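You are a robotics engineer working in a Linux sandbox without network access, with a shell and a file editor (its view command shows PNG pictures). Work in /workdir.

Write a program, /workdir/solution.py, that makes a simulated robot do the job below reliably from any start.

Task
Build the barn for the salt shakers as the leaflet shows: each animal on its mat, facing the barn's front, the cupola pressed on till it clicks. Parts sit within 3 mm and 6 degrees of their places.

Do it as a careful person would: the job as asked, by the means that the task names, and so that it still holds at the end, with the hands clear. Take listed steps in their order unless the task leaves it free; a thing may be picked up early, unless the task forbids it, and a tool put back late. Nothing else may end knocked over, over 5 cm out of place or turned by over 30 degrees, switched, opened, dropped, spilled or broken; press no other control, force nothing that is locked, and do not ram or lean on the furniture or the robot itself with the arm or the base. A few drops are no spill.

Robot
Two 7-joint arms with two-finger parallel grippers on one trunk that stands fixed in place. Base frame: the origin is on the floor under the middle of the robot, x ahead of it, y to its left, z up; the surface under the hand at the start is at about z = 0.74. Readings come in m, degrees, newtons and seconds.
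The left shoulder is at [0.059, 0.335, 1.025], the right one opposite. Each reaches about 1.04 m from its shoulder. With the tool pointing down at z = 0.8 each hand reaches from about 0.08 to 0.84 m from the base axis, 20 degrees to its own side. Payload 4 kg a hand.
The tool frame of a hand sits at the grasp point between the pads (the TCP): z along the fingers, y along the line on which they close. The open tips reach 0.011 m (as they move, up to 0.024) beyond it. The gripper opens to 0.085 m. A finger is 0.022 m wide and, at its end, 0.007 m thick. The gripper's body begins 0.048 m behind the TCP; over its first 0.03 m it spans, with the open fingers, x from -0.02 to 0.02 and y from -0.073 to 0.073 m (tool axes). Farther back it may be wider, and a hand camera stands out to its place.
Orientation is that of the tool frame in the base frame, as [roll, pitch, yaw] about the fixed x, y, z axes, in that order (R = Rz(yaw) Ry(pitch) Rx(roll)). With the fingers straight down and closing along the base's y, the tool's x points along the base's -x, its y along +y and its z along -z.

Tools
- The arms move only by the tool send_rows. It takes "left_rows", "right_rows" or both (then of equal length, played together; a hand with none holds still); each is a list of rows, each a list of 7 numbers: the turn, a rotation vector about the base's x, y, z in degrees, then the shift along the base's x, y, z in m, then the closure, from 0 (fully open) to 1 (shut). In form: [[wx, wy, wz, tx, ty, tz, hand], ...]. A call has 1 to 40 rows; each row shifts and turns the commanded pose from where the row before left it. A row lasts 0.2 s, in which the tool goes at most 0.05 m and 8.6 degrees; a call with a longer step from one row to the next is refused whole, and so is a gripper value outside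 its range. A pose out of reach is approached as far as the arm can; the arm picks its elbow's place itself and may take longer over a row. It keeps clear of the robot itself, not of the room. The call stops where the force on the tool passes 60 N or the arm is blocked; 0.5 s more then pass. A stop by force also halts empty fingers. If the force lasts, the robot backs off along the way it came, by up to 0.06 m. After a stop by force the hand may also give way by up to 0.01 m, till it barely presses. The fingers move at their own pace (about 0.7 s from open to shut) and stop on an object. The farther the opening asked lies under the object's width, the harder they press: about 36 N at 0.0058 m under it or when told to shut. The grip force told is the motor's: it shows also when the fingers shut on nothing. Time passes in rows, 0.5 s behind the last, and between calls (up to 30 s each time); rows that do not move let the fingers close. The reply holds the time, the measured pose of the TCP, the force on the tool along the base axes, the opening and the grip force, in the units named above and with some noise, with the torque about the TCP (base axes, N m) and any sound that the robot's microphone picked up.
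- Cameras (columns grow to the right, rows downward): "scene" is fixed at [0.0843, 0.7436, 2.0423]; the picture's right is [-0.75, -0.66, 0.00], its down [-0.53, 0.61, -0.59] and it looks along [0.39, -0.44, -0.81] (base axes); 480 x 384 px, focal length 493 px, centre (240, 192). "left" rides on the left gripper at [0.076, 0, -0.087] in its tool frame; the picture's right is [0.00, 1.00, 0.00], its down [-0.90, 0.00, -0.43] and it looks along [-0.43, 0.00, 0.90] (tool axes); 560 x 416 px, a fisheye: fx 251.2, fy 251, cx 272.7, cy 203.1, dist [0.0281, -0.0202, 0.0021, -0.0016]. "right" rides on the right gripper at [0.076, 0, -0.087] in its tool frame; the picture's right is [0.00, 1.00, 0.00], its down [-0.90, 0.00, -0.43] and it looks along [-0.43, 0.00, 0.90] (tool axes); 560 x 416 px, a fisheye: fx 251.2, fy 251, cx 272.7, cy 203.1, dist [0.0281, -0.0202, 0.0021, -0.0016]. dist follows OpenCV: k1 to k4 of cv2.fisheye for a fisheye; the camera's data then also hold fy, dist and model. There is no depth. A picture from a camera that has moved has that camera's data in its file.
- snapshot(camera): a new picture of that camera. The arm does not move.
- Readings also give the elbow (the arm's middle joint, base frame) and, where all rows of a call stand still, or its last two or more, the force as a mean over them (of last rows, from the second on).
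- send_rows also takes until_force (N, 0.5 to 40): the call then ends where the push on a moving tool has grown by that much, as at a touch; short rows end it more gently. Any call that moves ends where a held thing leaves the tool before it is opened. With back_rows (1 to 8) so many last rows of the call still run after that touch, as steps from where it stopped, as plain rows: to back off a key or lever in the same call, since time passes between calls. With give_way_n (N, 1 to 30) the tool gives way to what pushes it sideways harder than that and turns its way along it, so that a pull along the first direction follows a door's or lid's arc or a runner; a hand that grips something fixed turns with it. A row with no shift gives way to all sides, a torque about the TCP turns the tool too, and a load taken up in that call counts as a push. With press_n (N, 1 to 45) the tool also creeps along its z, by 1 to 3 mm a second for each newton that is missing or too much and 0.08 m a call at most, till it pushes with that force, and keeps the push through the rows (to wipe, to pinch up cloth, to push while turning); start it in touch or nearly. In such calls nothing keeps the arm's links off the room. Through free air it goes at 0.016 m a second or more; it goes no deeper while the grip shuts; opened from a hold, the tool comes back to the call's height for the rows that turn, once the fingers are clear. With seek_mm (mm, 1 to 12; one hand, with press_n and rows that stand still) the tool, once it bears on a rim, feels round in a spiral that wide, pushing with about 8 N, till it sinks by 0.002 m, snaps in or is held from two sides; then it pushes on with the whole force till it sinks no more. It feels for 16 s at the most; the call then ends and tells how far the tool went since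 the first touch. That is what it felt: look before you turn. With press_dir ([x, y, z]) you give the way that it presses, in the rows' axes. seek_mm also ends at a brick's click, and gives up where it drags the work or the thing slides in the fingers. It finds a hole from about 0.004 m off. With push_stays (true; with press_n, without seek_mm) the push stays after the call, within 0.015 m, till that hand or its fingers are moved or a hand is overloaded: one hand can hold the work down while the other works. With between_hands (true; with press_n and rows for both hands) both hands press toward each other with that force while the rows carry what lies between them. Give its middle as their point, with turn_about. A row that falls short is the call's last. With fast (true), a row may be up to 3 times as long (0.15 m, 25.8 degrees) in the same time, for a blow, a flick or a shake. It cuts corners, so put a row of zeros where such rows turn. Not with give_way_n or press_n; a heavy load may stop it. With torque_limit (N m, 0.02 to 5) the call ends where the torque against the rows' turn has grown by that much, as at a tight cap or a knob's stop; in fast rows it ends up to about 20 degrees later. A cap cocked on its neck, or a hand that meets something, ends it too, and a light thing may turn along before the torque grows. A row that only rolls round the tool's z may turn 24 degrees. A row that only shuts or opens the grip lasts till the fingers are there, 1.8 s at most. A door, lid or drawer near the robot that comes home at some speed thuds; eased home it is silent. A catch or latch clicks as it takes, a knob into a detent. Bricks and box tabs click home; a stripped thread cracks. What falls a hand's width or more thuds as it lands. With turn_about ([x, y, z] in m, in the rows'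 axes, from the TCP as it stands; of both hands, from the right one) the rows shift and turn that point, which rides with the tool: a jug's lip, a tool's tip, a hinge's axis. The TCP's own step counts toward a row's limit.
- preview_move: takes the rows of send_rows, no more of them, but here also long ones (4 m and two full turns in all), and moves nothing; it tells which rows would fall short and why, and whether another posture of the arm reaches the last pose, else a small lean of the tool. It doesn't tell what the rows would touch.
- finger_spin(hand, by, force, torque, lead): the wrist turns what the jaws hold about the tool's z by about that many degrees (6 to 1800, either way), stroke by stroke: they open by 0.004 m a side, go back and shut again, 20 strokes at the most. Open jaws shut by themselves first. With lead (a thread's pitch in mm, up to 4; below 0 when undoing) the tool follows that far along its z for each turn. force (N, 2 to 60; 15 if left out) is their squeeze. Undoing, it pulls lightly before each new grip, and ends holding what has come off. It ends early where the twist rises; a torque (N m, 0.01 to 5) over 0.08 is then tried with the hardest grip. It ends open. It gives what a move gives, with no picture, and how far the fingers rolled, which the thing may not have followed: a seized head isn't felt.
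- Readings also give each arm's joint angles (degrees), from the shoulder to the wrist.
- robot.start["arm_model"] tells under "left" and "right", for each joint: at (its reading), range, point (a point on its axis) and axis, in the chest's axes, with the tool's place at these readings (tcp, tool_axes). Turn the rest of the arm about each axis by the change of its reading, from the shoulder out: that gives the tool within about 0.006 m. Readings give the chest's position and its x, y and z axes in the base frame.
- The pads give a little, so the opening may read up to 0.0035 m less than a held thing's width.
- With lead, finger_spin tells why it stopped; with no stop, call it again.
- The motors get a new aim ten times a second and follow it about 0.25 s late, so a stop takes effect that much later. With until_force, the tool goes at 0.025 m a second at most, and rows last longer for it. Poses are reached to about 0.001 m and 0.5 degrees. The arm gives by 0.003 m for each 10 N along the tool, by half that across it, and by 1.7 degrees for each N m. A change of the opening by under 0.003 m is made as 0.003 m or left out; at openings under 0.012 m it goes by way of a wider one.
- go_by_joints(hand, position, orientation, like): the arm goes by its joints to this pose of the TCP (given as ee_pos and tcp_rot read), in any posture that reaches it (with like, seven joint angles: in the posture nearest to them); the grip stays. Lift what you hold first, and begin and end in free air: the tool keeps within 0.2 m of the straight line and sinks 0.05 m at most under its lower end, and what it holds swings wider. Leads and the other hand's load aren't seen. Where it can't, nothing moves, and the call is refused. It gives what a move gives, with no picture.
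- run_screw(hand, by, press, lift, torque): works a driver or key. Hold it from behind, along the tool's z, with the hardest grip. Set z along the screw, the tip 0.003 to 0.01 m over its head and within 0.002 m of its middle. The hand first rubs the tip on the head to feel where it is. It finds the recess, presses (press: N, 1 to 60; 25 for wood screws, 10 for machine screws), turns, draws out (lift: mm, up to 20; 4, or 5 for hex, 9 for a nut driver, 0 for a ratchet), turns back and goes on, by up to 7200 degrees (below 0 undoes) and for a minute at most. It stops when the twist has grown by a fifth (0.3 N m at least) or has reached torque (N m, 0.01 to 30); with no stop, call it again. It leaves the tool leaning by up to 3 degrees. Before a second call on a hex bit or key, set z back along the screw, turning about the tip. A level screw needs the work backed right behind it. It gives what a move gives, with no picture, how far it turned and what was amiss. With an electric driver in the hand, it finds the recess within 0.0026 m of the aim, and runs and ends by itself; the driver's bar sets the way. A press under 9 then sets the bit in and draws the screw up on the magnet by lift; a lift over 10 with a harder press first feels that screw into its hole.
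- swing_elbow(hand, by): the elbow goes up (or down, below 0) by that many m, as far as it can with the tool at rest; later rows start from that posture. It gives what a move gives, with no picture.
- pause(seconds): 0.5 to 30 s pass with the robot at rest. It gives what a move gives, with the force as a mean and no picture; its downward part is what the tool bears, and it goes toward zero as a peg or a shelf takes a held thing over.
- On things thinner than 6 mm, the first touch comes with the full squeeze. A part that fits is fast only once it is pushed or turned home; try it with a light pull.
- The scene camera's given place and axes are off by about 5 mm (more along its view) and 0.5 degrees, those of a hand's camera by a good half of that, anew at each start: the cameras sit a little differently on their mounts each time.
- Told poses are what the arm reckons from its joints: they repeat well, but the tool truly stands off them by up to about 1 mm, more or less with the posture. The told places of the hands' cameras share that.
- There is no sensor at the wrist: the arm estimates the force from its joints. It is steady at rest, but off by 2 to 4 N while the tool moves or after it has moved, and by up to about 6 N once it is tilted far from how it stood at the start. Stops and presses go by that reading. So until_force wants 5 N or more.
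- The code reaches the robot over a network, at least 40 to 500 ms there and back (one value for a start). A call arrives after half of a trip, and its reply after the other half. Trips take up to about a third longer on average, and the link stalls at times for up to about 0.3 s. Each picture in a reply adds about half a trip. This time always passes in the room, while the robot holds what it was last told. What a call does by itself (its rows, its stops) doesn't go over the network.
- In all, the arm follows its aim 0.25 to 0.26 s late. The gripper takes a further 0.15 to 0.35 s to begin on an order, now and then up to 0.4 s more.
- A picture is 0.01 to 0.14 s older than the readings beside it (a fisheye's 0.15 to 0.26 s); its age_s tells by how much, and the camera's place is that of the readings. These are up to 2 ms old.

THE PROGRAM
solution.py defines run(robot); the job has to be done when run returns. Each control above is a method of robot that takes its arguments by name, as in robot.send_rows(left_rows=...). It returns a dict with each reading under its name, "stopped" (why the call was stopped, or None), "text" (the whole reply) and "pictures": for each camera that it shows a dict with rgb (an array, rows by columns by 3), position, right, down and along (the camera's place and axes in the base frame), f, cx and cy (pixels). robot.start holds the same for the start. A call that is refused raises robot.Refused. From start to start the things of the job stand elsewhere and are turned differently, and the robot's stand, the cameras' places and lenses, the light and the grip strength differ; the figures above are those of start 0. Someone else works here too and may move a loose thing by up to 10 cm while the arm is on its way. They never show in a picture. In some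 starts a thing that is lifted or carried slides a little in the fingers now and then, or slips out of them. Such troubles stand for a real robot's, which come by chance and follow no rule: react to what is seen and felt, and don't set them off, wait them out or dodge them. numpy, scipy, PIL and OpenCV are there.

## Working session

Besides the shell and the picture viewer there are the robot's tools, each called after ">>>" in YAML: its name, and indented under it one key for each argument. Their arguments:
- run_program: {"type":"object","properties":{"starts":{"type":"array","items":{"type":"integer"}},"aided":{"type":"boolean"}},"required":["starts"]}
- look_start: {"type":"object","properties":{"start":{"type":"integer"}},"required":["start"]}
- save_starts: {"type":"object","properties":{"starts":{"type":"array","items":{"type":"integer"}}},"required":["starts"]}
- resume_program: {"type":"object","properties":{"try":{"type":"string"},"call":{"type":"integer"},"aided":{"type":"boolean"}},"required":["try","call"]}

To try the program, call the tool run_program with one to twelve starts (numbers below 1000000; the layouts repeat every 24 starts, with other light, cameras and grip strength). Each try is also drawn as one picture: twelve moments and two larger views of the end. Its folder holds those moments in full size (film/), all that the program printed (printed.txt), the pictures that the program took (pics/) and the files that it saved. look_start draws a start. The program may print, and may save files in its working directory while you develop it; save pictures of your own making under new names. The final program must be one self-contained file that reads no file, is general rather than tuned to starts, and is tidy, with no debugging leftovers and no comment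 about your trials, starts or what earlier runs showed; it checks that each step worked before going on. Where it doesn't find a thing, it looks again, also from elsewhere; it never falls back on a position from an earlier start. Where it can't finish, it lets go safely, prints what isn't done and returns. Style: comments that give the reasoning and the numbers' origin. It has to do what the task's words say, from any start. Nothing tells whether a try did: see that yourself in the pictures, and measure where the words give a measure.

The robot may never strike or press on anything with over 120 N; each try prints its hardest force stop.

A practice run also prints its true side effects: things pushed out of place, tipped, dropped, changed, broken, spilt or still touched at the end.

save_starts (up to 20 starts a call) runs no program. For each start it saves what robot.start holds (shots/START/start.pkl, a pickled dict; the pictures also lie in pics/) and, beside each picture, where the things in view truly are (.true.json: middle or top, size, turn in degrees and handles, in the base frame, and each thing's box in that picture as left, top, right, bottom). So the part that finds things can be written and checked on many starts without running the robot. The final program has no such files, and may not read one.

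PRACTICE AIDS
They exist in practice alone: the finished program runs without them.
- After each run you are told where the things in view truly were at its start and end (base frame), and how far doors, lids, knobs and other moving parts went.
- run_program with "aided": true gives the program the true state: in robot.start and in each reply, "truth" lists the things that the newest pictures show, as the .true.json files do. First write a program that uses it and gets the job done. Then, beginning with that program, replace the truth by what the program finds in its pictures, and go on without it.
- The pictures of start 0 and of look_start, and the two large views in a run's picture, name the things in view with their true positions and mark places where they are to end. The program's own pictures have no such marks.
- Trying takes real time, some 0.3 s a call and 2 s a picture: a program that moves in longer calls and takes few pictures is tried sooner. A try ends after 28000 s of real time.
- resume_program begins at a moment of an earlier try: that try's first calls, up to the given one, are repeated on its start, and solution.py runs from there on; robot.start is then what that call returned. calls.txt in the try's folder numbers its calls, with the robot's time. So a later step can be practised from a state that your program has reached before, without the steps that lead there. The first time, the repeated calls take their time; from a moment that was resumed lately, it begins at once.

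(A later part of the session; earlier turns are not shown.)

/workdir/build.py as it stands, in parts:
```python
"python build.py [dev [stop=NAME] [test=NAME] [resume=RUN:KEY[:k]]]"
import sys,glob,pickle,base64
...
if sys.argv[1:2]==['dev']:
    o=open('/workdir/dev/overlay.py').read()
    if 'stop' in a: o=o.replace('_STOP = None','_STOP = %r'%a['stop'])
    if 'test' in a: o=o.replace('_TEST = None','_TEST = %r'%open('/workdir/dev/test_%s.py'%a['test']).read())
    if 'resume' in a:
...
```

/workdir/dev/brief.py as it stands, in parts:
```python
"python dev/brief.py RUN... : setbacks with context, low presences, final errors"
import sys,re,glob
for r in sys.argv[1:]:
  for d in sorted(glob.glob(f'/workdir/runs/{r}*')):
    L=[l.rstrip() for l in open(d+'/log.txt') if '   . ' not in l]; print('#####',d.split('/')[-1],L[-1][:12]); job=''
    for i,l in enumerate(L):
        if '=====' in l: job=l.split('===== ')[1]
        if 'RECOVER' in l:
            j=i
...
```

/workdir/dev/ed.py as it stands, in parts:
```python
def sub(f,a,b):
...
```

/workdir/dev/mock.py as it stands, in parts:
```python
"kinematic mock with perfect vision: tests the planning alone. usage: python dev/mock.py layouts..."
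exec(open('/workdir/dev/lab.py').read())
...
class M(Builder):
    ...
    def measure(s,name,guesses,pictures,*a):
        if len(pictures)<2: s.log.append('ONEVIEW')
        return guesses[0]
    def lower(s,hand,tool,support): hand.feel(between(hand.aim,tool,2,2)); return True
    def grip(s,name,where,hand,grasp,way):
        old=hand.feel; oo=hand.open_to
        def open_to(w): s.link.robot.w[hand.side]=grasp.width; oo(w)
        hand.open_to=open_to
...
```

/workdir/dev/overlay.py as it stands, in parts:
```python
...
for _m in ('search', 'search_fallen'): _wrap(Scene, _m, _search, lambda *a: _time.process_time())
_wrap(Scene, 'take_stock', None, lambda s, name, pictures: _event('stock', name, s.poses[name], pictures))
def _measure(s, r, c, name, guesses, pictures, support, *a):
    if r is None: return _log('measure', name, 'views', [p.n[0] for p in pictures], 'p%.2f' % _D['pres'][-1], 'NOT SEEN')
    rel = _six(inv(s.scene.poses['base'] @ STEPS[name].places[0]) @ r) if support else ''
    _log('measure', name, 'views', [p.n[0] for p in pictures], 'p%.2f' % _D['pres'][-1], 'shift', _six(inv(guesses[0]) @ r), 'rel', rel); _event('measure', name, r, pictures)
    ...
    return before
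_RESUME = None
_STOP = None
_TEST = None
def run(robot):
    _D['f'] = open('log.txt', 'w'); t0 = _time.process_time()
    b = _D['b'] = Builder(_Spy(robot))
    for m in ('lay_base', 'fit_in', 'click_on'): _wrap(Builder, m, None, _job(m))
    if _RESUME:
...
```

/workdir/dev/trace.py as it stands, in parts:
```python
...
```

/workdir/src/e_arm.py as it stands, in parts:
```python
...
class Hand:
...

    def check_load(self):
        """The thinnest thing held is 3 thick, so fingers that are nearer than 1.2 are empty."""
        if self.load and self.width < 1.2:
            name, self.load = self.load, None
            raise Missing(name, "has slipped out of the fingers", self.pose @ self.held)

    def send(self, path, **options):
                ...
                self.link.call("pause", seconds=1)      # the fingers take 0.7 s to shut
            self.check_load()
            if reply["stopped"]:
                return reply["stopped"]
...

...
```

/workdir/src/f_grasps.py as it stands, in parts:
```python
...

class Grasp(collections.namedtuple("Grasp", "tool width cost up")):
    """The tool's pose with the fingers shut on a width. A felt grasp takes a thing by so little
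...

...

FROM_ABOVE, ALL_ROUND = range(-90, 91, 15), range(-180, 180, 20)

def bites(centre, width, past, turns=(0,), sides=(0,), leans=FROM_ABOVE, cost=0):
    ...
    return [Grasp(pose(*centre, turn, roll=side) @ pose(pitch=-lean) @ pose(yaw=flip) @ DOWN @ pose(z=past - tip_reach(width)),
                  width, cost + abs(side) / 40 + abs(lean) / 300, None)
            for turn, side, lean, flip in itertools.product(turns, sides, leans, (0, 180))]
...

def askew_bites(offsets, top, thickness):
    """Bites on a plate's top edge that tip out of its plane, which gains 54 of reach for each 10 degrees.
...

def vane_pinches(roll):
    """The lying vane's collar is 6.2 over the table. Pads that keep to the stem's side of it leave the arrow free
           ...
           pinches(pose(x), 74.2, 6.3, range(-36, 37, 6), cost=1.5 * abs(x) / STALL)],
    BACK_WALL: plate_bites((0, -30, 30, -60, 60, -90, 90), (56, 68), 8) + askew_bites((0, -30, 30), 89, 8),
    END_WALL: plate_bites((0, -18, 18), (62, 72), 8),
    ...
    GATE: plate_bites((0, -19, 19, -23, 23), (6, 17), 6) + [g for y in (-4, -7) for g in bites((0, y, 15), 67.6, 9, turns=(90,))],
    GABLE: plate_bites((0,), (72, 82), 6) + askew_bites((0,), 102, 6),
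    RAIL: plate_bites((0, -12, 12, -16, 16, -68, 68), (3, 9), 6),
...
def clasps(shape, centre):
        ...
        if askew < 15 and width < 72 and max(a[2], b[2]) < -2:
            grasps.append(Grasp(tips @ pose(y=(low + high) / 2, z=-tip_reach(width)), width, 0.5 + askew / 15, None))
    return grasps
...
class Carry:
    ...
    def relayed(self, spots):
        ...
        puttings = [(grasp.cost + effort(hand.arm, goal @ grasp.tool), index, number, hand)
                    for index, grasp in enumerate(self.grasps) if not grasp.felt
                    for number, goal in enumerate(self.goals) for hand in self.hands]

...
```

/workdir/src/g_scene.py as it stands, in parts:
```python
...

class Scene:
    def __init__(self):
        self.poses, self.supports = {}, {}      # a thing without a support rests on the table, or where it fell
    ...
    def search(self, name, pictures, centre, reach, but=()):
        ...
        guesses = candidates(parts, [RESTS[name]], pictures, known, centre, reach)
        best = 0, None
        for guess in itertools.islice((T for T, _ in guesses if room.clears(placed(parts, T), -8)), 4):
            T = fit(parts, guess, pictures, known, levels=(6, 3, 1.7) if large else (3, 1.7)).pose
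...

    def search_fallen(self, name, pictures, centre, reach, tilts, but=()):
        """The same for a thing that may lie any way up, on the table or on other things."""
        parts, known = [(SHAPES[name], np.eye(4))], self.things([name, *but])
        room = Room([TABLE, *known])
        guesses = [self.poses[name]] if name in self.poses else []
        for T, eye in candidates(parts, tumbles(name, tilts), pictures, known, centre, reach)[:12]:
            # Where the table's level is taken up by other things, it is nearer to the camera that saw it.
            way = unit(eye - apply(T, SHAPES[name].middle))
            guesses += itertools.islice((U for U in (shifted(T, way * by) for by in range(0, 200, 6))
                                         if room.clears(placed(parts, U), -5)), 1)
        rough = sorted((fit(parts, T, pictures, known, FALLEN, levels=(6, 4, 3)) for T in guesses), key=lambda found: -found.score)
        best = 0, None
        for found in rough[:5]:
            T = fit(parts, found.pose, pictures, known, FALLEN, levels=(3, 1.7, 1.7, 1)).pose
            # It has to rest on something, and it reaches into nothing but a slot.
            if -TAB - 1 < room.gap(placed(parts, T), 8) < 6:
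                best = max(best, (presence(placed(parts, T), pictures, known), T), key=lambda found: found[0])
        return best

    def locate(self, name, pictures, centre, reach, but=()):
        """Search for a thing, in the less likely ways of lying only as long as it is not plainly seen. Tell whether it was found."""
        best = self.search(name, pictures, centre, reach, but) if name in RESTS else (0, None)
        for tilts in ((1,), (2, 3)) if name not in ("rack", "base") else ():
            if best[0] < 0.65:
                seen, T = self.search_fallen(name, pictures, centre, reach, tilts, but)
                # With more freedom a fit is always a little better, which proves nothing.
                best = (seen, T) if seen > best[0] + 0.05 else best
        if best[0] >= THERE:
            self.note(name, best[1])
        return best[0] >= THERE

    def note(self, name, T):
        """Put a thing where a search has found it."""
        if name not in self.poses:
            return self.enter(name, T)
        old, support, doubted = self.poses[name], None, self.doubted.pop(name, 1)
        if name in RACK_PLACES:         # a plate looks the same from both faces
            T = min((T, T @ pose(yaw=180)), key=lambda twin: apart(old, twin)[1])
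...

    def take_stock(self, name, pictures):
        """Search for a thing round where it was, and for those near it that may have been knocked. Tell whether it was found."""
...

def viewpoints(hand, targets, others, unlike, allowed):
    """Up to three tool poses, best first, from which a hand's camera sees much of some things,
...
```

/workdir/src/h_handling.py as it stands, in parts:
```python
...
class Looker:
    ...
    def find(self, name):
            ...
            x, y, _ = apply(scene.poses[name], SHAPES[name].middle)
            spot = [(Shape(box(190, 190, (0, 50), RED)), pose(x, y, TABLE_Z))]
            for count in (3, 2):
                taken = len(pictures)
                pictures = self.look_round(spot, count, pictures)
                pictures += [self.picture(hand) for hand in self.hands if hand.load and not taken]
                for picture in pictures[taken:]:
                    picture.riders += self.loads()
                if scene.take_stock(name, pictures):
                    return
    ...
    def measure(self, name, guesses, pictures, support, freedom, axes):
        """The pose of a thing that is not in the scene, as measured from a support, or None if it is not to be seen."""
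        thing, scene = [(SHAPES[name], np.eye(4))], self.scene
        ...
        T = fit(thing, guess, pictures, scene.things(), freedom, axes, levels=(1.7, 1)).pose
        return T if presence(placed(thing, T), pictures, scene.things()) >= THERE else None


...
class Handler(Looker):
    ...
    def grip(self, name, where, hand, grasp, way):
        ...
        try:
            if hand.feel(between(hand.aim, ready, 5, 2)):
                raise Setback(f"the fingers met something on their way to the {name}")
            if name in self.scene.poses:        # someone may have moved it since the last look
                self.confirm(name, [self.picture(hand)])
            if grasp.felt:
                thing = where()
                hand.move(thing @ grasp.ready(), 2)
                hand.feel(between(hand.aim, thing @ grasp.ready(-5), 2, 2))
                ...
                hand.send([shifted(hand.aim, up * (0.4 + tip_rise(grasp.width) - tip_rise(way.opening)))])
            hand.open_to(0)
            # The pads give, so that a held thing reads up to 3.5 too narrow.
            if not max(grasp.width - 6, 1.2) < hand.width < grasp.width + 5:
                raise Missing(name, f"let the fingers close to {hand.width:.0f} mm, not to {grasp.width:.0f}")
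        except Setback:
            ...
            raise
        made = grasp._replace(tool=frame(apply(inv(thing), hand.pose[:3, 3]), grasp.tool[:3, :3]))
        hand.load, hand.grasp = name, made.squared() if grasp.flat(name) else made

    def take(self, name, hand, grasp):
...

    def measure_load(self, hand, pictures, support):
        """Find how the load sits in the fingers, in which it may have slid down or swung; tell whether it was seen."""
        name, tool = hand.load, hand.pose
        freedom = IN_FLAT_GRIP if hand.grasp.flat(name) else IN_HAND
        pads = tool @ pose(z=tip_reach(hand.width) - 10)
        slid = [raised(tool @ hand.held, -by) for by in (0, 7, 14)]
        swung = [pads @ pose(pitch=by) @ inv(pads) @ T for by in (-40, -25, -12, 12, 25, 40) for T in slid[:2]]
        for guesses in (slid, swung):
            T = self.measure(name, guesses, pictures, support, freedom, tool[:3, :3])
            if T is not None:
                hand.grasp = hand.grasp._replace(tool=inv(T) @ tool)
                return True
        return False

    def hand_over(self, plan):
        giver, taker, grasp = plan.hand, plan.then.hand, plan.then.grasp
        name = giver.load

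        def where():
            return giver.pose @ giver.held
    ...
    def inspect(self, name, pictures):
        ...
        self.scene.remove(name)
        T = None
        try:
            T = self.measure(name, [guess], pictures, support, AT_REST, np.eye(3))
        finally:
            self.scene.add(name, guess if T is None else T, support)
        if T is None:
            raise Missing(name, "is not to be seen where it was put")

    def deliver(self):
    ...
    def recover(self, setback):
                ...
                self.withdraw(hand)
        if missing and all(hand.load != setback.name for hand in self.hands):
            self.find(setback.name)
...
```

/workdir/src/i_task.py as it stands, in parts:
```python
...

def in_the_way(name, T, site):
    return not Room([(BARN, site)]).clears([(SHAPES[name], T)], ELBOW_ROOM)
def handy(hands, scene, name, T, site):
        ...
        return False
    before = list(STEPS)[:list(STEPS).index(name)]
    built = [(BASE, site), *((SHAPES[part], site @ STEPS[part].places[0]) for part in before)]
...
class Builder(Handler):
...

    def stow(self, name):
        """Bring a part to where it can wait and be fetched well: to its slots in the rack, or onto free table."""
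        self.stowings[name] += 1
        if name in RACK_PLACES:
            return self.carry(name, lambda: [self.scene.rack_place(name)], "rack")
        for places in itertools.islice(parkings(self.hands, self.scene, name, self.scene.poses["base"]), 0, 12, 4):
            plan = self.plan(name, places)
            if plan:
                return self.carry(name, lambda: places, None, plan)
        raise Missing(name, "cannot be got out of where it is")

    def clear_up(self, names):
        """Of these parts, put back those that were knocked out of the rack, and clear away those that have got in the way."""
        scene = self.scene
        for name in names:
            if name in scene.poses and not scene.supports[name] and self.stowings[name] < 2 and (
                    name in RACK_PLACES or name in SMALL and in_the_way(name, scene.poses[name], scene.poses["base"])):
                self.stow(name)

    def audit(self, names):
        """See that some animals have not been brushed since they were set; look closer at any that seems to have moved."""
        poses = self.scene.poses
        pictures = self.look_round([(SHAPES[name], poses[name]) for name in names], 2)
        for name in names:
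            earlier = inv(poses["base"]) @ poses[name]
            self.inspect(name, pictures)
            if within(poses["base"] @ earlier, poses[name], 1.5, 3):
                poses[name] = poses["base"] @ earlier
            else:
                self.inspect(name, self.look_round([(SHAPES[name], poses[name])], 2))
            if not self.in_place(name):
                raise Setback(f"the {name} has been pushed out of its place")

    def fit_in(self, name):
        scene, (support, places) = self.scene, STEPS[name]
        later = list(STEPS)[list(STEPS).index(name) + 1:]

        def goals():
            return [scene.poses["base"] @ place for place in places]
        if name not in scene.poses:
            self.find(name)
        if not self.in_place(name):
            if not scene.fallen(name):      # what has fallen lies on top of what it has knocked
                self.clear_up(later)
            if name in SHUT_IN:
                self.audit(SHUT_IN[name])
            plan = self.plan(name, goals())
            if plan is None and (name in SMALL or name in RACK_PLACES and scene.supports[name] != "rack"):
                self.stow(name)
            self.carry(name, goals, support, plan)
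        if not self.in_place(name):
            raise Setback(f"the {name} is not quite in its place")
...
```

```bash
cd /workdir
cat > t.py <<'EOF'
exec(open('dev/ed.py').read())
f='src/f_grasps.py'; s=open(f).read()
a=s.index('class Grasp('); b=s.index('FROM_ABOVE, ALL_ROUND')
s=s[:a]+'''class Grasp(collections.namedtuple("Grasp", "tool width cost up settled", defaults=(None, None))):
    """The tool's pose with the fingers shut on a width. A felt grasp takes a thing by so little that its depth
    is found by touch; `up` is the way out of it. One that tips the thing as it closes turns into `settled`."""

    @property
    def felt(self):
        return self.up is not None

    def ready(self, rise=FEEL_FROM):
        return shifted(self.tool, rise * self.up) if self.felt else self.tool


'''+s[b:]
a=s.index('def askew_bites'); b=s.index('def vane_pinches')
s=s[:a]+'''def tipping_bites(offsets, z, top, thickness):
    """Bites that tip a plate about its foot, as its slots allow, which gains 7 of reach for each degree.
    Tipped about any other line, it would jerk the loose rack and topple its neighbours."""
    return [Grasp(pose(roll=side) @ bite.tool, thickness + 2 * top * math.sin(math.radians(abs(side))),
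                  bite.cost + 0.6 + abs(side) / 6, settled=bite)
            for bite in plate_bites(offsets, (z,), thickness) for side in (-10, -6, 6, 10)]


'''+s[b:]
s=s.replace('askew_bites((0, -30, 30), 89, 8)','tipping_bites((0, -30, 30, -60, 60), 68, 89, 8)').replace('askew_bites((0,), 102, 6)','tipping_bites((0,), 82, 108.5, 6)')
s=s.replace('cost + abs(side) / 40 + abs(lean) / 300, None)','cost + abs(side) / 40 + abs(lean) / 300)').replace('0.5 + askew / 15, None))','0.5 + askew / 15))')
s=s.replace('for index, grasp in enumerate(self.grasps) if not grasp.felt\n','for index, grasp in enumerate(self.grasps) if not (grasp.felt or grasp.settled)\n')
open(f,'w').write(s)

f='src/h_handling.py'
sub(f,'''            if hand.feel(between(hand.aim, ready, 5, 2)):
                raise Setback(f"the fingers met something on their way to the {name}")
            if name in self.scene.poses:        # someone may have moved it since the last look
                self.confirm(name, [self.picture(hand)])
''','''            if hand.feel(between(hand.aim, ready, 5, 2)):
                raise Missing(name, "has something in the fingers' way")
            # Someone may have moved it since the last look. The fingers tell that of a thing
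            # that stands alone, but in a rack they might close on its neighbour.
            if name in self.scene.poses and (grasp.felt or self.scene.supports[name]):
                self.confirm(self.scene.foot(name), [self.picture(hand)])
''')
sub(f,'''            hand.open_to(0)
            # The pads give''','''            hand.open_to(0)
            if grasp.settled:
                thing, grasp = thing @ grasp.tool @ inv(grasp.settled.tool), grasp.settled
            # The pads give''')
sub(f,'''        made = grasp._replace(tool=frame(apply(inv(thing), hand.pose[:3, 3]), grasp.tool[:3, :3]))
        hand.load, hand.grasp = name, made.squared() if grasp.flat(name) else made
''','''        hand.load, hand.grasp = name, grasp._replace(tool=frame(apply(inv(thing), hand.pose[:3, 3]), grasp.tool[:3, :3]))
''')
s=open(f).read(); a=s.index('    def measure_load'); b=s.index('    def hand_over')
s=s[:a]+'''    def measure_load(self, hand, pictures, support):
        """Find how the load sits in the fingers, in which it may have slid down or swung; tell whether it was seen."""
        name, tool = hand.load, hand.pose
        flat = name not in (*ANIMALS, "cupola") and not hand.grasp.felt and hand.width < 35
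        pads = tool @ pose(z=tip_reach(hand.width) - 10)
        slid = [raised(tool @ hand.held, -by) for by in (0, 7, 14)]
        swung = [pads @ pose(pitch=by) @ inv(pads) @ T for by in (-40, -25, -12, 12, 25, 40) for T in slid[:2]]

        def measured(guesses):
            return self.measure(name, guesses, pictures, support, IN_FLAT_GRIP if flat else IN_HAND, tool[:3, :3])
        seen, T = measured(slid)
        if seen < 0.55:
            seen, T = max((seen + 0.1, T), measured(swung), key=lambda found: found[0])
        # The fingers prove that it is there, and in the hand's shadow its presence can be as low as 0.25.
        if seen > 0.3:
            hand.grasp = hand.grasp._replace(tool=inv(T) @ tool)
        return seen > 0.3

'''+s[b:]
open(f,'w').write(s)
sub(f,'''"""The pose of a thing that is not in the scene, as measured from a support, or None if it is not to be seen."""''','''"""The presence and pose of a thing that is not in the scene, as measured from a support."""''')
sub(f,'''        return T if presence(placed(thing, T), pictures, scene.things()) >= THERE else None
''','''        return presence(placed(thing, T), pictures, scene.things()), T
''')
sub(f,'''        T = None
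        try:
            T = self.measure(name, [guess], pictures, support, AT_REST, np.eye(3))
        finally:
            self.scene.add(name, guess if T is None else T, support)
        if T is None:
            raise Missing(name, "is not to be seen where it was put")
''','''        try:
            seen, T = self.measure(name, [guess], pictures, support, AT_REST, np.eye(3))
        finally:
            self.scene.add(name, guess, support)
        if seen < THERE:
            raise Missing(name, "is not to be seen where it was put")
        self.scene.poses[name] = T
''')
sub(f,'''            spot = [(Shape(box(190, 190, (0, 50), RED)), pose(x, y, TABLE_Z))]
            for count in (3, 2):
                taken = len(pictures)
                pictures = self.look_round(spot, count, pictures)
''','''            # It may have been moved by 100 or toppled by its own length, or else it has rolled.
            for count, reach in ((3, 140), (2, 230)):
                spot, taken = Shape(box(1.35 * reach, 1.35 * reach, (0, 50), RED)), len(pictures)
                pictures = self.look_round([(spot, pose(x, y, TABLE_Z))], count, pictures)
''')
sub(f,'scene.take_stock(name, pictures):','scene.take_stock(name, pictures, reach):')
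sub(f,'''        if missing and all(hand.load != setback.name for hand in self.hands):''','''        if missing and all(hand.load != setback.name for hand in self.hands):''')

f='src/e_arm.py'
sub(f,'''    def check_load(self):
        """The thinnest thing held is 3 thick, so fingers that are nearer than 1.2 are empty."""
        if self.load and self.width < 1.2:
            name, self.load = self.load, None
            raise Missing(name, "has slipped out of the fingers", self.pose @ self.held)
''','''    def check_load(self, path=()):
        """The thinnest thing held is 3 thick, so fingers that are nearer than 1.2 are empty.
        On a path, the hand goes on for about two rows after it has lost its load."""
        if self.load and self.width < 1.2:
            name, self.load, path = self.load, None, path or [self.pose]
            row = np.argmin([apart(T, self.pose)[0] for T in path])
            raise Missing(name, "has slipped out of the fingers", path[max(row - 2, 0)] @ self.held)
''')
sub(f,'''            self.check_load()
            if reply''','''            self.check_load(path)
            if reply''')

f='src/g_scene.py'
sub(f,'''        guesses = [self.poses[name]] if name in self.poses else []
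''','''        # Without any of those, it is about as it was: a plate can lean by 30 degrees in its slots.
        leans = (0, -10, 10, -20, 20, -30, 30) if name in RACK_PLACES else (0,)
        guesses = [self.poses[name] @ pose(roll=lean) for lean in leans if name in self.poses and not tilts]
''')
sub(f,'''"""The same for a thing that may lie any way up, on the table or on other things."""''','''"""The same for a thing that may lie any way up (see `tumbles`), on the table or on other things."""''')
sub(f,'''        for tilts in ((1,), (2, 3)) if name not in ("rack", "base") else ():
            if best[0] < 0.65:
                seen, T = self.search_fallen(name, pictures, centre, reach, tilts, but)
                # With more freedom a fit is always a little better, which proves nothing.
                best = (seen, T) if seen > best[0] + 0.05 else best
''','''        for tilts in ((), (1,), (2, 3)) if name not in ("rack", "base") else ():
            if best[0] < (0.75 if name in RACK_PLACES else 0.65):
                seen, T = self.search_fallen(name, pictures, centre, reach, tilts, but)
                # With more freedom a fit is always a little better, and among so many ways to lie a false one can reach 0.5.
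                best = (seen, T) if seen > max(best[0] + 0.05, 0.53 * bool(tilts)) else best
''')
s=open(f).read(); a=s.index('    def take_stock'); b=s.index('def viewpoints')
s=s[:a]+'''    def take_stock(self, name, pictures, reach):
        """Search for a thing round where it was, and for those on or near it that may have been knocked. Tell whether it was found."""
        def middle(thing):
            return apply(self.poses[thing], SHAPES[thing].middle)[:2]

        def near(thing):
            return thing not in (name, "leaflet", "rack", "base") and (
                thing in self.stack(name) or norm(middle(thing) - middle(name)) < 100 + SHAPES[thing].radius)
        before = list(filter(near, self.poses))
        upset = [other for other in before if other not in self.stack(name) and not self.shows(other, pictures, [name])]
        if not self.locate(name, pictures, middle(name), reach, upset):
            return False
        upset = [other for other in self.poses if (other in before or near(other)) and not self.shows(other, pictures)]
        for index, other in enumerate(upset):
            self.locate(other, pictures, middle(other), 100, upset[index + 1:])
        return True


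'''+s[b:]
open(f,'w').write(s)

f='src/i_task.py'
s=open(f).read(); a=s.index('    def stow('); b=s.index('    def audit')
s=s[:a]+'''    def stow(self, name):
        """Bring a part to where it can wait and be fetched well: to its slots in the rack, or onto free table. Tell whether that could be done."""
        scene = self.scene
        if name in RACK_PLACES:
            support, options = "rack", [lambda: [scene.rack_place(name)]]
        else:
            support, options = None, (places.copy for places in itertools.islice(parkings(self.hands, scene, name, scene.poses["base"]), 0, 12, 4))
        for goals in options if self.stowings[name] < 3 else ():
            plan = self.plan(name, goals())
            if plan:
                self.stowings[name] += 1
                self.carry(name, goals, support, plan)
                return True
        return False

    def height(self, name):
        return apply(self.scene.poses[name], SHAPES[name].middle)[2]

    def strays(self, names):
        """Of these parts, the topmost first, those that are knocked out of their slots or have got in the barn's way."""
        poses = self.scene.poses
        return sorted((name for name in names if name in poses and not self.scene.supports[name] and (
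            name in RACK_PLACES or name in SMALL and in_the_way(name, poses[name], poses["base"]))), key=self.height, reverse=True)

    def hindrances(self, name):
        """What to stow if a part has no way to its place: strays, the part itself, and then later plates that already stand there."""
        scene, site = self.scene, self.scene.poses["base"]
        yield from self.strays(after(name))
        if scene.fallen(name) and name in (*SMALL, *RACK_PLACES) or name in SMALL and not handy(self.hands, scene, name, scene.poses[name], site):
            yield name
        yield from (part for part in reversed(after(name)) if part in RACK_PLACES and scene.supports[part] == STEPS[part].support
                    and any(within(scene.poses[part], T, 70, 181) for T in (scene.poses[name], site @ STEPS[name].places[0])))

'''+s[b:]
a=s.index('    def fit_in('); b=s.index('        if not self.in_place(name):\n            raise Setback(f"the {name} is not quite')
s=s[:a]+'''    def fit_in(self, name):
        scene, (support, places) = self.scene, STEPS[name]

        def goals():
            return [scene.poses["base"] @ place for place in places]
        if name not in scene.poses:
            self.find(name)
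        if not self.in_place(name):
            for stray in self.strays(after(name)):
                if not scene.fallen(name) or self.height(stray) > self.height(name):
                    self.stow(stray)
            if name in SHUT_IN:
                self.audit(SHUT_IN[name])
            while not (plan := self.plan(name, goals())):
                if not any(map(self.stow, self.hindrances(name))):
                    raise Missing(name, "has no grasp that takes it to its place")
            self.carry(name, goals, support, plan)
'''+s[b:]
s=s.replace('''def in_the_way(name, T, site):''','''def after(name):
    return list(STEPS)[list(STEPS).index(name) + 1:]


def in_the_way(name, T, site):''')
s=s.replace('before = list(STEPS)[:list(STEPS).index(name)]','before = [part for part in STEPS if part not in (name, *after(name))]')
open(f,'w').write(s)

f='dev/overlay.py'
sub(f,"lambda s, name, pictures: _event('stock'","lambda s, name, pictures, reach: _event('stock'")
sub(f,'''    if r is None: return _log('measure', name, 'views', [p.n[0] for p in pictures], 'p%.2f' % _D['pres'][-1], 'NOT SEEN')
''','''    r = r[1]
''')
sub(f,"_RESUME = None\n",'''_DROPS = None
_send = Hand.send
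def _dropping(self, path, **o):
    if self.load and _D.get('drop') is not None and 'press_n' not in o and not _D['b'].other(self).load:
        d = np.cumsum([apart(A, B)[0] for A, B in zip([self.aim, *path], path)])
        if d[-1] > _D['drop']:
            k = int(np.argmax(d > _D['drop'])); _D['drop'] = None; _log('DROP', self.load, 'at', (path[k] @ self.held)[:3, 3])
            if k > 30: _send(self, path[:k - 10]); path, k = path[k - 10:], 10
            part = (path + [path[-1]] * 3)[:k + 3]; wide = max(0, 1 - (self.width + 12) / OPEN)
            rows = [[*turn_between(A, B), *(B[:3, 3] - A[:3, 3]) / 1000, 1 if i < k else wide] for i, (A, B) in enumerate(zip([self.aim, *part], part))]
            for r in (rows, [[0] * 6 + [1]]): self.link.call('send_rows', **{self.side + '_rows': np.array(r, float).tolist()})
            self.aim = self.pose; self.check_load(part); raise Setback('drop failed')
        _D['drop'] -= d[-1]
    return _send(self, path, **o)
Hand.send = _dropping
def _arm_drop(s, r, c, name, *a):
    _D['drop'] = None
    if _DROPS and name not in _D['seen'] and _D['rng'].random() < _DROPS.get(name, _DROPS.get('*', 0)): _D['drop'] = _D['rng'].uniform(10, 480)
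    _D['seen'].add(name)
_wrap(Handler, 'take', _arm_drop)
_RESUME = None
''')
sub(f,"    b = _D['b'] = Builder(_Spy(robot))\n","    b = _D['b'] = Builder(_Spy(robot)); _D['seen'] = set(); _D['rng'] = np.random.default_rng(int(sum(p['rgb'].sum() for p in robot.start.get('pictures', {}).values())))\n")
sub('build.py',"    if 'test' in a:","    if 'drops' in a: o=o.replace('_DROPS = None','_DROPS = '+a['drops'])\n    if 'test' in a:")
sub('dev/mock.py',"        return guesses[0]\n","        return 0.9,guesses[0]\n")
sub('dev/mock.py',"s.link.robot.w[hand.side]=grasp.width;","s.link.robot.w[hand.side]=(grasp.settled or grasp).width;")
EOF
python t.py && python build.py && (python dev/mock.py -v 10 | grep "back wall\|gable\|^10" | cut -c1-150 & python dev/mock.py 12 ; wait)
cat > t.py <<'EOF'
exec(open('dev/lab.py').read())
for k,name in ((0,'rack'),(0,'right end wall')):
    e,S,P=event('019_start10','stock',name,k); t=time.time(); old=dict(S.poses)
    print(name,S.take_stock(name,P,140),time.time()-t)
    for n in RACK_PLACES:
        if n!='back wall': print('  ',n,S.supports[n],to6(inv(S.rack_place(n))@S.poses[n]).round(1))
EOF
python t.py
```

```text
2376 lines
back wall      l tip[-60.  -7.  68.] w27 lean  6/ 6 ease 0.2/1.0 margin 4.8/8.0 cost 3.5 to [656. -85. 760. -90.]
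gable          l tip[ 2. -9. 82.] w29 lean 16/16 ease 1.0/0.9 margin 8.0/8.0 cost 2.2 to [652. -85. 862. -90.]
10 OK base [610. -85. 760. -90.] moves 21 oneview 0 sim 1023s calls 308 pics 143 cpu 32s [(2.2, 'gable'), (2.9, 'vane*'), (3.5, 'back wall')]
12 OK base [570.  80. 760. -90.] moves 23 oneview 0 sim 1115s calls 339 pics 154 cpu 51s [(2.7, 'vane'), (3.0, 'vane*')]Traceback (most recent call last):
  File "/workdir/t.py", line 4, in <module>
    print(name,S.take_stock(name,P,140),time.time()-t)
               ~~~~~~~~~~~~^^^^^^^^^^^^
  File "/workdir/src/g_scene.py", line 212, in take_stock
    self.locate(other, pictures, middle(other), 100, upset[index + 1:])
    ~~~~~~~~~~~^^^^^^^^^^^^^^^^^^^^^^^^^^^^^^^^^^^^^^^^^^^^^^^^^^^^^^^^
  File "/workdir/src/g_scene.py", line 175, in locate
    seen, T = self.search_fallen(name, pictures, centre, reach, tilts, but)
              ~~~~~~~~~~~~~~~~~~^^^^^^^^^^^^^^^^^^^^^^^^^^^^^^^^^^^^^^^^^^^
  File "/workdir/src/g_scene.py", line 156, in search_fallen
    for T, eye in candidates(parts, tumbles(name, tilts), pictures, known, centre, reach)[:12]:
                  ~~~~~~~~~~^^^^^^^^^^^^^^^^^^^^^^^^^^^^^^^^^^^^^^^^^^^^^^^^^^^^^^^^^^^^^
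  File "/workdir/src/d_search.py", line 102, in candidates
    close = max(12, pattern.radius / 6)
                    ^^^^^^^
UnboundLocalError: cannot access local variable 'pattern' where it is not associated with a value
```

```bash
cd /workdir && cat > t2.py <<'EOF'
exec(open('dev/ed.py').read())
f='src/g_scene.py'
s=open(f).read(); a=s.index('        # Without any of those'); b=s.index('        rough = sorted(')
s=s[:a]+'''        if tilts:
            guesses = []
            for T, eye in candidates(parts, tumbles(name, tilts), pictures, known, centre, reach)[:12]:
                # Where the table's level is taken up by other things, it is nearer to the camera that saw it.
                way = unit(eye - apply(T, SHAPES[name].middle))
                guesses += itertools.islice((U for U in (shifted(T, way * by) for by in range(0, 200, 6))
                                             if room.clears(placed(parts, U), -5)), 1)
        else:       # about as it was: a plate can lean by 30 degrees in its slots
            leans = range(-30, 31, 10) if name in RACK_PLACES else (0,)
            guesses = [self.poses[name] @ pose(roll=lean) for lean in leans if name in self.poses]
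'''+s[b:]
open(f,'w').write(s)
EOF
python t2.py && python build.py && python t.py
```

```text
2378 lines
rack True 7.748371124267578
   gable None [ 1.5 -1.1  2.  20.4 -1.2  0.3]
   left end wall rack [ 0.  0.  0.  0.  0. -0.]
   right end wall rack [-0. -0.  0.  0.  0. -0.]
   left divider rack [ 0.  0.  0.  0.  0. -0.]
   right divider rack [ 0.  0.  0.  0.  0. -0.]
   left gate None [  0.4   1.    1.  -16.3   0.    0. ]
   middle gate rack [ 0.  0.  0.  0.  0. -0.]
   right gate None [ -0.    0.8   0.9 -21.4  -0.5  -0.6]
   rail rack [ 0.  0.  0.  0.  0. -0.]
right end wall False 22.59844183921814
   gable rack [ 0. -0.  0.  0.  0.  0.]
   left end wall rack [0. 0. 0. 0. 0. 0.]
   right end wall rack [0. 0. 0. 0. 0. 0.]
   left divider rack [0. 0. 0. 0. 0. 0.]
   right divider rack [0. 0. 0. 0. 0. 0.]
   left gate rack [-0.  0.  0.  0.  0.  0.]
   middle gate rack [0. 0. 0. 0. 0. 0.]
   right gate rack [0. 0. 0. 0. 0. 0.]
   rail rack [0. 0. 0. 0. 0. 0.]
```

```bash
cd /workdir && cat > t.py <<'EOF'
exec(open('dev/lab.py').read())
e,S,P=event('019_start10','stock','right end wall',1)
name='right end wall'; t=time.time()
print(S.take_stock(name,P,230),time.time()-t)
for n in RACK_PLACES:
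    if n!='back wall': print('  ',n,S.supports[n],to6(inv(S.rack_place(n))@S.poses[n]).round(1))
cv2.imwrite('v/a.png',pairs(P,S.things(),S.rack_place(name)[:3,3]+(0,0,45),half=110,n=256))
d=devrun('019_start10')['truth']
print([(n,c,y) for n,c,y in d['stall gate'] if n in(94,119)])
EOF
python t.py
```

```text
False 40.07788968086243
   gable rack [ 0. -0.  0.  0.  0.  0.]
   left end wall rack [0. 0. 0. 0. 0. 0.]
   right end wall rack [0. 0. 0. 0. 0. 0.]
   left divider rack [0. 0. 0. 0. 0. 0.]
   right divider rack [0. 0. 0. 0. 0. 0.]
   left gate rack [-0.  0.  0.  0.  0.  0.]
   middle gate rack [0. 0. 0. 0. 0. 0.]
   right gate rack [0. 0. 0. 0. 0. 0.]
   rail rack [0. 0. 0. 0. 0. 0.]
[(94, array([612., 340., 765.]), -93.0), (94, array([606., 242., 765.]), -93.0), (94, array([600., 144., 765.]), -93.0), (119, array([628., 339., 765.]), -94.0), (119, array([618., 242., 765.]), -94.0), (119, array([616., 144., 765.]), -94.0)]
```

View /workdir/v/a.png

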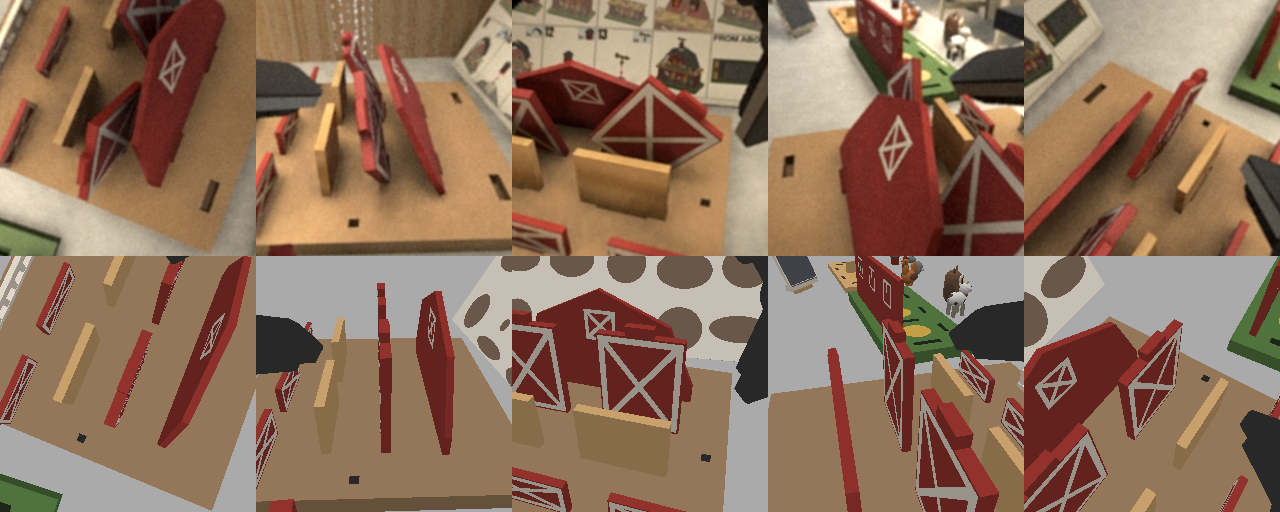

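```bash
cd /workdir && cat > t2.py <<'EOF'
exec(open('dev/ed.py').read())
f='src/g_scene.py'
s=open(f).read(); a=s.index('    def search_fallen'); b=s.index('    def note(')
s=s[:a]+'''    def search_fallen(self, name, pictures, centre, reach, tilts, but=()):
        """The same for a thing that may lie any way up (see `tumbles`), on the table or on other things."""
        shape = SHAPES[name]
        parts, known = [(shape, np.eye(4))], self.things([name, *but])
        room = Room([TABLE, *known])

        def refined(guess):
            T = fit(parts, guess, pictures, known, FALLEN, levels=(3, 1.7, 1.7, 1)).pose
            # It has to rest on something, and it reaches into nothing but a slot.
            return presence(placed(parts, T), pictures, known) * (-TAB - 1 < room.gap(placed(parts, T), 8) < 6), T
        guesses = [] if tilts or name not in self.poses else [self.poses[name] @ tip for tip in tippings(name)]
        for T, eye in candidates(parts, tumbles(name, tilts), pictures, known, centre, reach)[:16] if tilts else ():
            # Where the table's level is taken up by other things, it is nearer to the camera that saw it.
            way = unit(eye - apply(T, shape.middle))
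            guesses += itertools.islice((U for U in (shifted(T, way * by) for by in range(0, 200, 6))
                                         if room.clears(placed(parts, U), -5)), 1)
        rough = sorted((fit(parts, T, pictures, known, FALLEN, levels=(6, 4, 3)) for T in guesses), key=lambda found: -found.score)
        best = likeliest(refined(found.pose) for found in rough[:5])
        if tilts and best[0] > 0.3 and shape in (END_WALL, DIVIDER, GATE, RAIL):     # only the tabs tell their tops from their feet
            face = best[1] @ pose(z=WALL_HIGH / 2 if shape is END_WALL else shape.high[2] / 2)
            best = likeliest([best, refined(face @ pose(pitch=180) @ inv(face) @ best[1])])
        return best

    def locate(self, name, pictures, centre, reach, but=(), quick=False):
        """Search for a thing, in the less likely ways of lying only as long as it is not plainly seen. Tell whether it was found."""
        best = self.search(name, pictures, centre, reach, but) if name in RESTS else (0, None)
        for tilts in () if name in ("rack", "base") else [()] if quick else [(), (1,), (2, 3)]:
            if best[0] < (0.75 if name in RACK_PLACES else 0.65):
                seen, T = self.search_fallen(name, pictures, centre, reach, tilts, but)
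                # With more freedom a fit is always a little better, and among so many ways to lie a false one can reach 0.5.
                best = (seen, T) if seen > max(best[0] + 0.05, 0.53 * bool(tilts)) else best
        found = best[0] >= (0.6 if quick else THERE)
        if found:
            self.note(name, best[1])
        return found

'''+s[b:]
s=s.replace('''class Scene:
''','''def tippings(name):
    """Ways for a thing to be about as it was. In its slots a plate can lean by 30 degrees, or tip onto a corner."""
    if name not in RACK_PLACES:
        return [np.eye(4)]
    corners = [pose(x) @ pose(pitch=np.sign(x) * tip) @ pose(-x) for x in (-20, 20) for tip in (18, 36) if SHAPES[name].high[0] < 40]
    return [pose(roll=lean) for lean in range(-30, 31, 10)] + [pose(roll=lean) @ T for T in corners for lean in (-12, 12)]


def likeliest(findings):
    return max(findings, key=lambda found: found[0], default=(0, None))


class Scene:
''')
a=s.index('        best = 0, None\n        for guess in itertools'); b=s.index('    def search_fallen')
s=s[:a]+'''        guesses = itertools.islice((T for T, _ in guesses if room.clears(placed(parts, T), -8)), 4)
        fitted = (fit(parts, guess, pictures, known, levels=(6, 3, 1.7) if large else (3, 1.7)).pose for guess in guesses)
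        return likeliest((presence(placed(parts, T), pictures, known), T) for T in fitted if room.clears(placed(parts, T), -3))

'''+s[b:]
s=s.replace('''        if not self.locate(name, pictures, middle(name), reach, upset):
            return False
''','''        # Those that have hardly moved are quickly found, and then their edges mislead the search no more.
        upset = [other for other in upset if not self.locate(other, pictures, middle(other), 30, [name, *upset], quick=True)]
        if not self.locate(name, pictures, middle(name), reach, upset):
            return False
''')
open(f,'w').write(s)
sub('src/h_handling.py','max((seen + 0.1, T), measured(swung), key=lambda found: found[0])','likeliest([(seen + 0.1, T), measured(swung)])')
EOF
python t2.py && python build.py && cat > t.py <<'EOF'
exec(open('dev/lab.py').read())
for m in ('search','search_fallen'):
    def w(s,name,*a,old=getattr(Scene,m)):
        t=time.time(); r=old(s,name,*a); print('     ',name,a[3:],round(r[0],2),r[1] is not None and (apply(r[1],SHAPES[name].middle).round(),r[1][2,:3].round(2)),round(time.time()-t)); return r
    setattr(Scene,m,w)
k=int(sys.argv[1])
e,S,P=event('019_start10','stock','right end wall',k)
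name='right end wall'; t=time.time()
print(S.take_stock(name,P,(140,230)[k]),time.time()-t)
for n in RACK_PLACES:
    if n!='back wall' and not S.supports[n]: print('  ',n,S.supports[n],to6(inv(S.rack_place(n))@S.poses[n]).round(1))
EOF
python t.py 0 > v/o0 & python t.py 1 > v/o1; wait; cat v/o0 v/o1
```

```text
2390 lines
      gable ((), ['right end wall', 'gable', 'left end wall']) 0.72 (array([735., 239., 803.]), array([0.  , 0.47, 0.88])) 3
      left end wall ((), ['right end wall', 'gable', 'left end wall']) 0.71 (array([696., 296., 798.]), array([-0.01,  0.39,  0.92])) 4
      right end wall ((), []) 0.82 (array([697., 175., 801.]), array([-0.62,  0.18,  0.76])) 4
True 12.005338668823242
   gable None [-0.5 -2.7  3.2 28.  -0.2  0. ]
   left end wall None [-0.6 -1.9  1.7 22.8  0.5  0. ]
   right end wall None [-17.   -3.4  11.2   9.8  39.3   3.5]
      gable ((), ['right end wall', 'gable', 'left end wall']) 0.75 (array([735., 239., 803.]), array([-0.  ,  0.47,  0.88])) 5
      left end wall ((), ['right end wall', 'gable', 'left end wall']) 0.78 (array([696., 296., 798.]), array([-0.  ,  0.39,  0.92])) 6
      right end wall ((), []) 0.84 (array([697., 175., 801.]), array([-0.62,  0.18,  0.76])) 6
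True 19.890376567840576
   gable None [-0.7 -2.6  3.1 28.   0.1 -0.1]
   left end wall None [ 0.2 -1.8  1.8 22.9  0.2 -0. ]
   right end wall None [-17.   -3.6  11.2   9.8  39.3   3.9]
```

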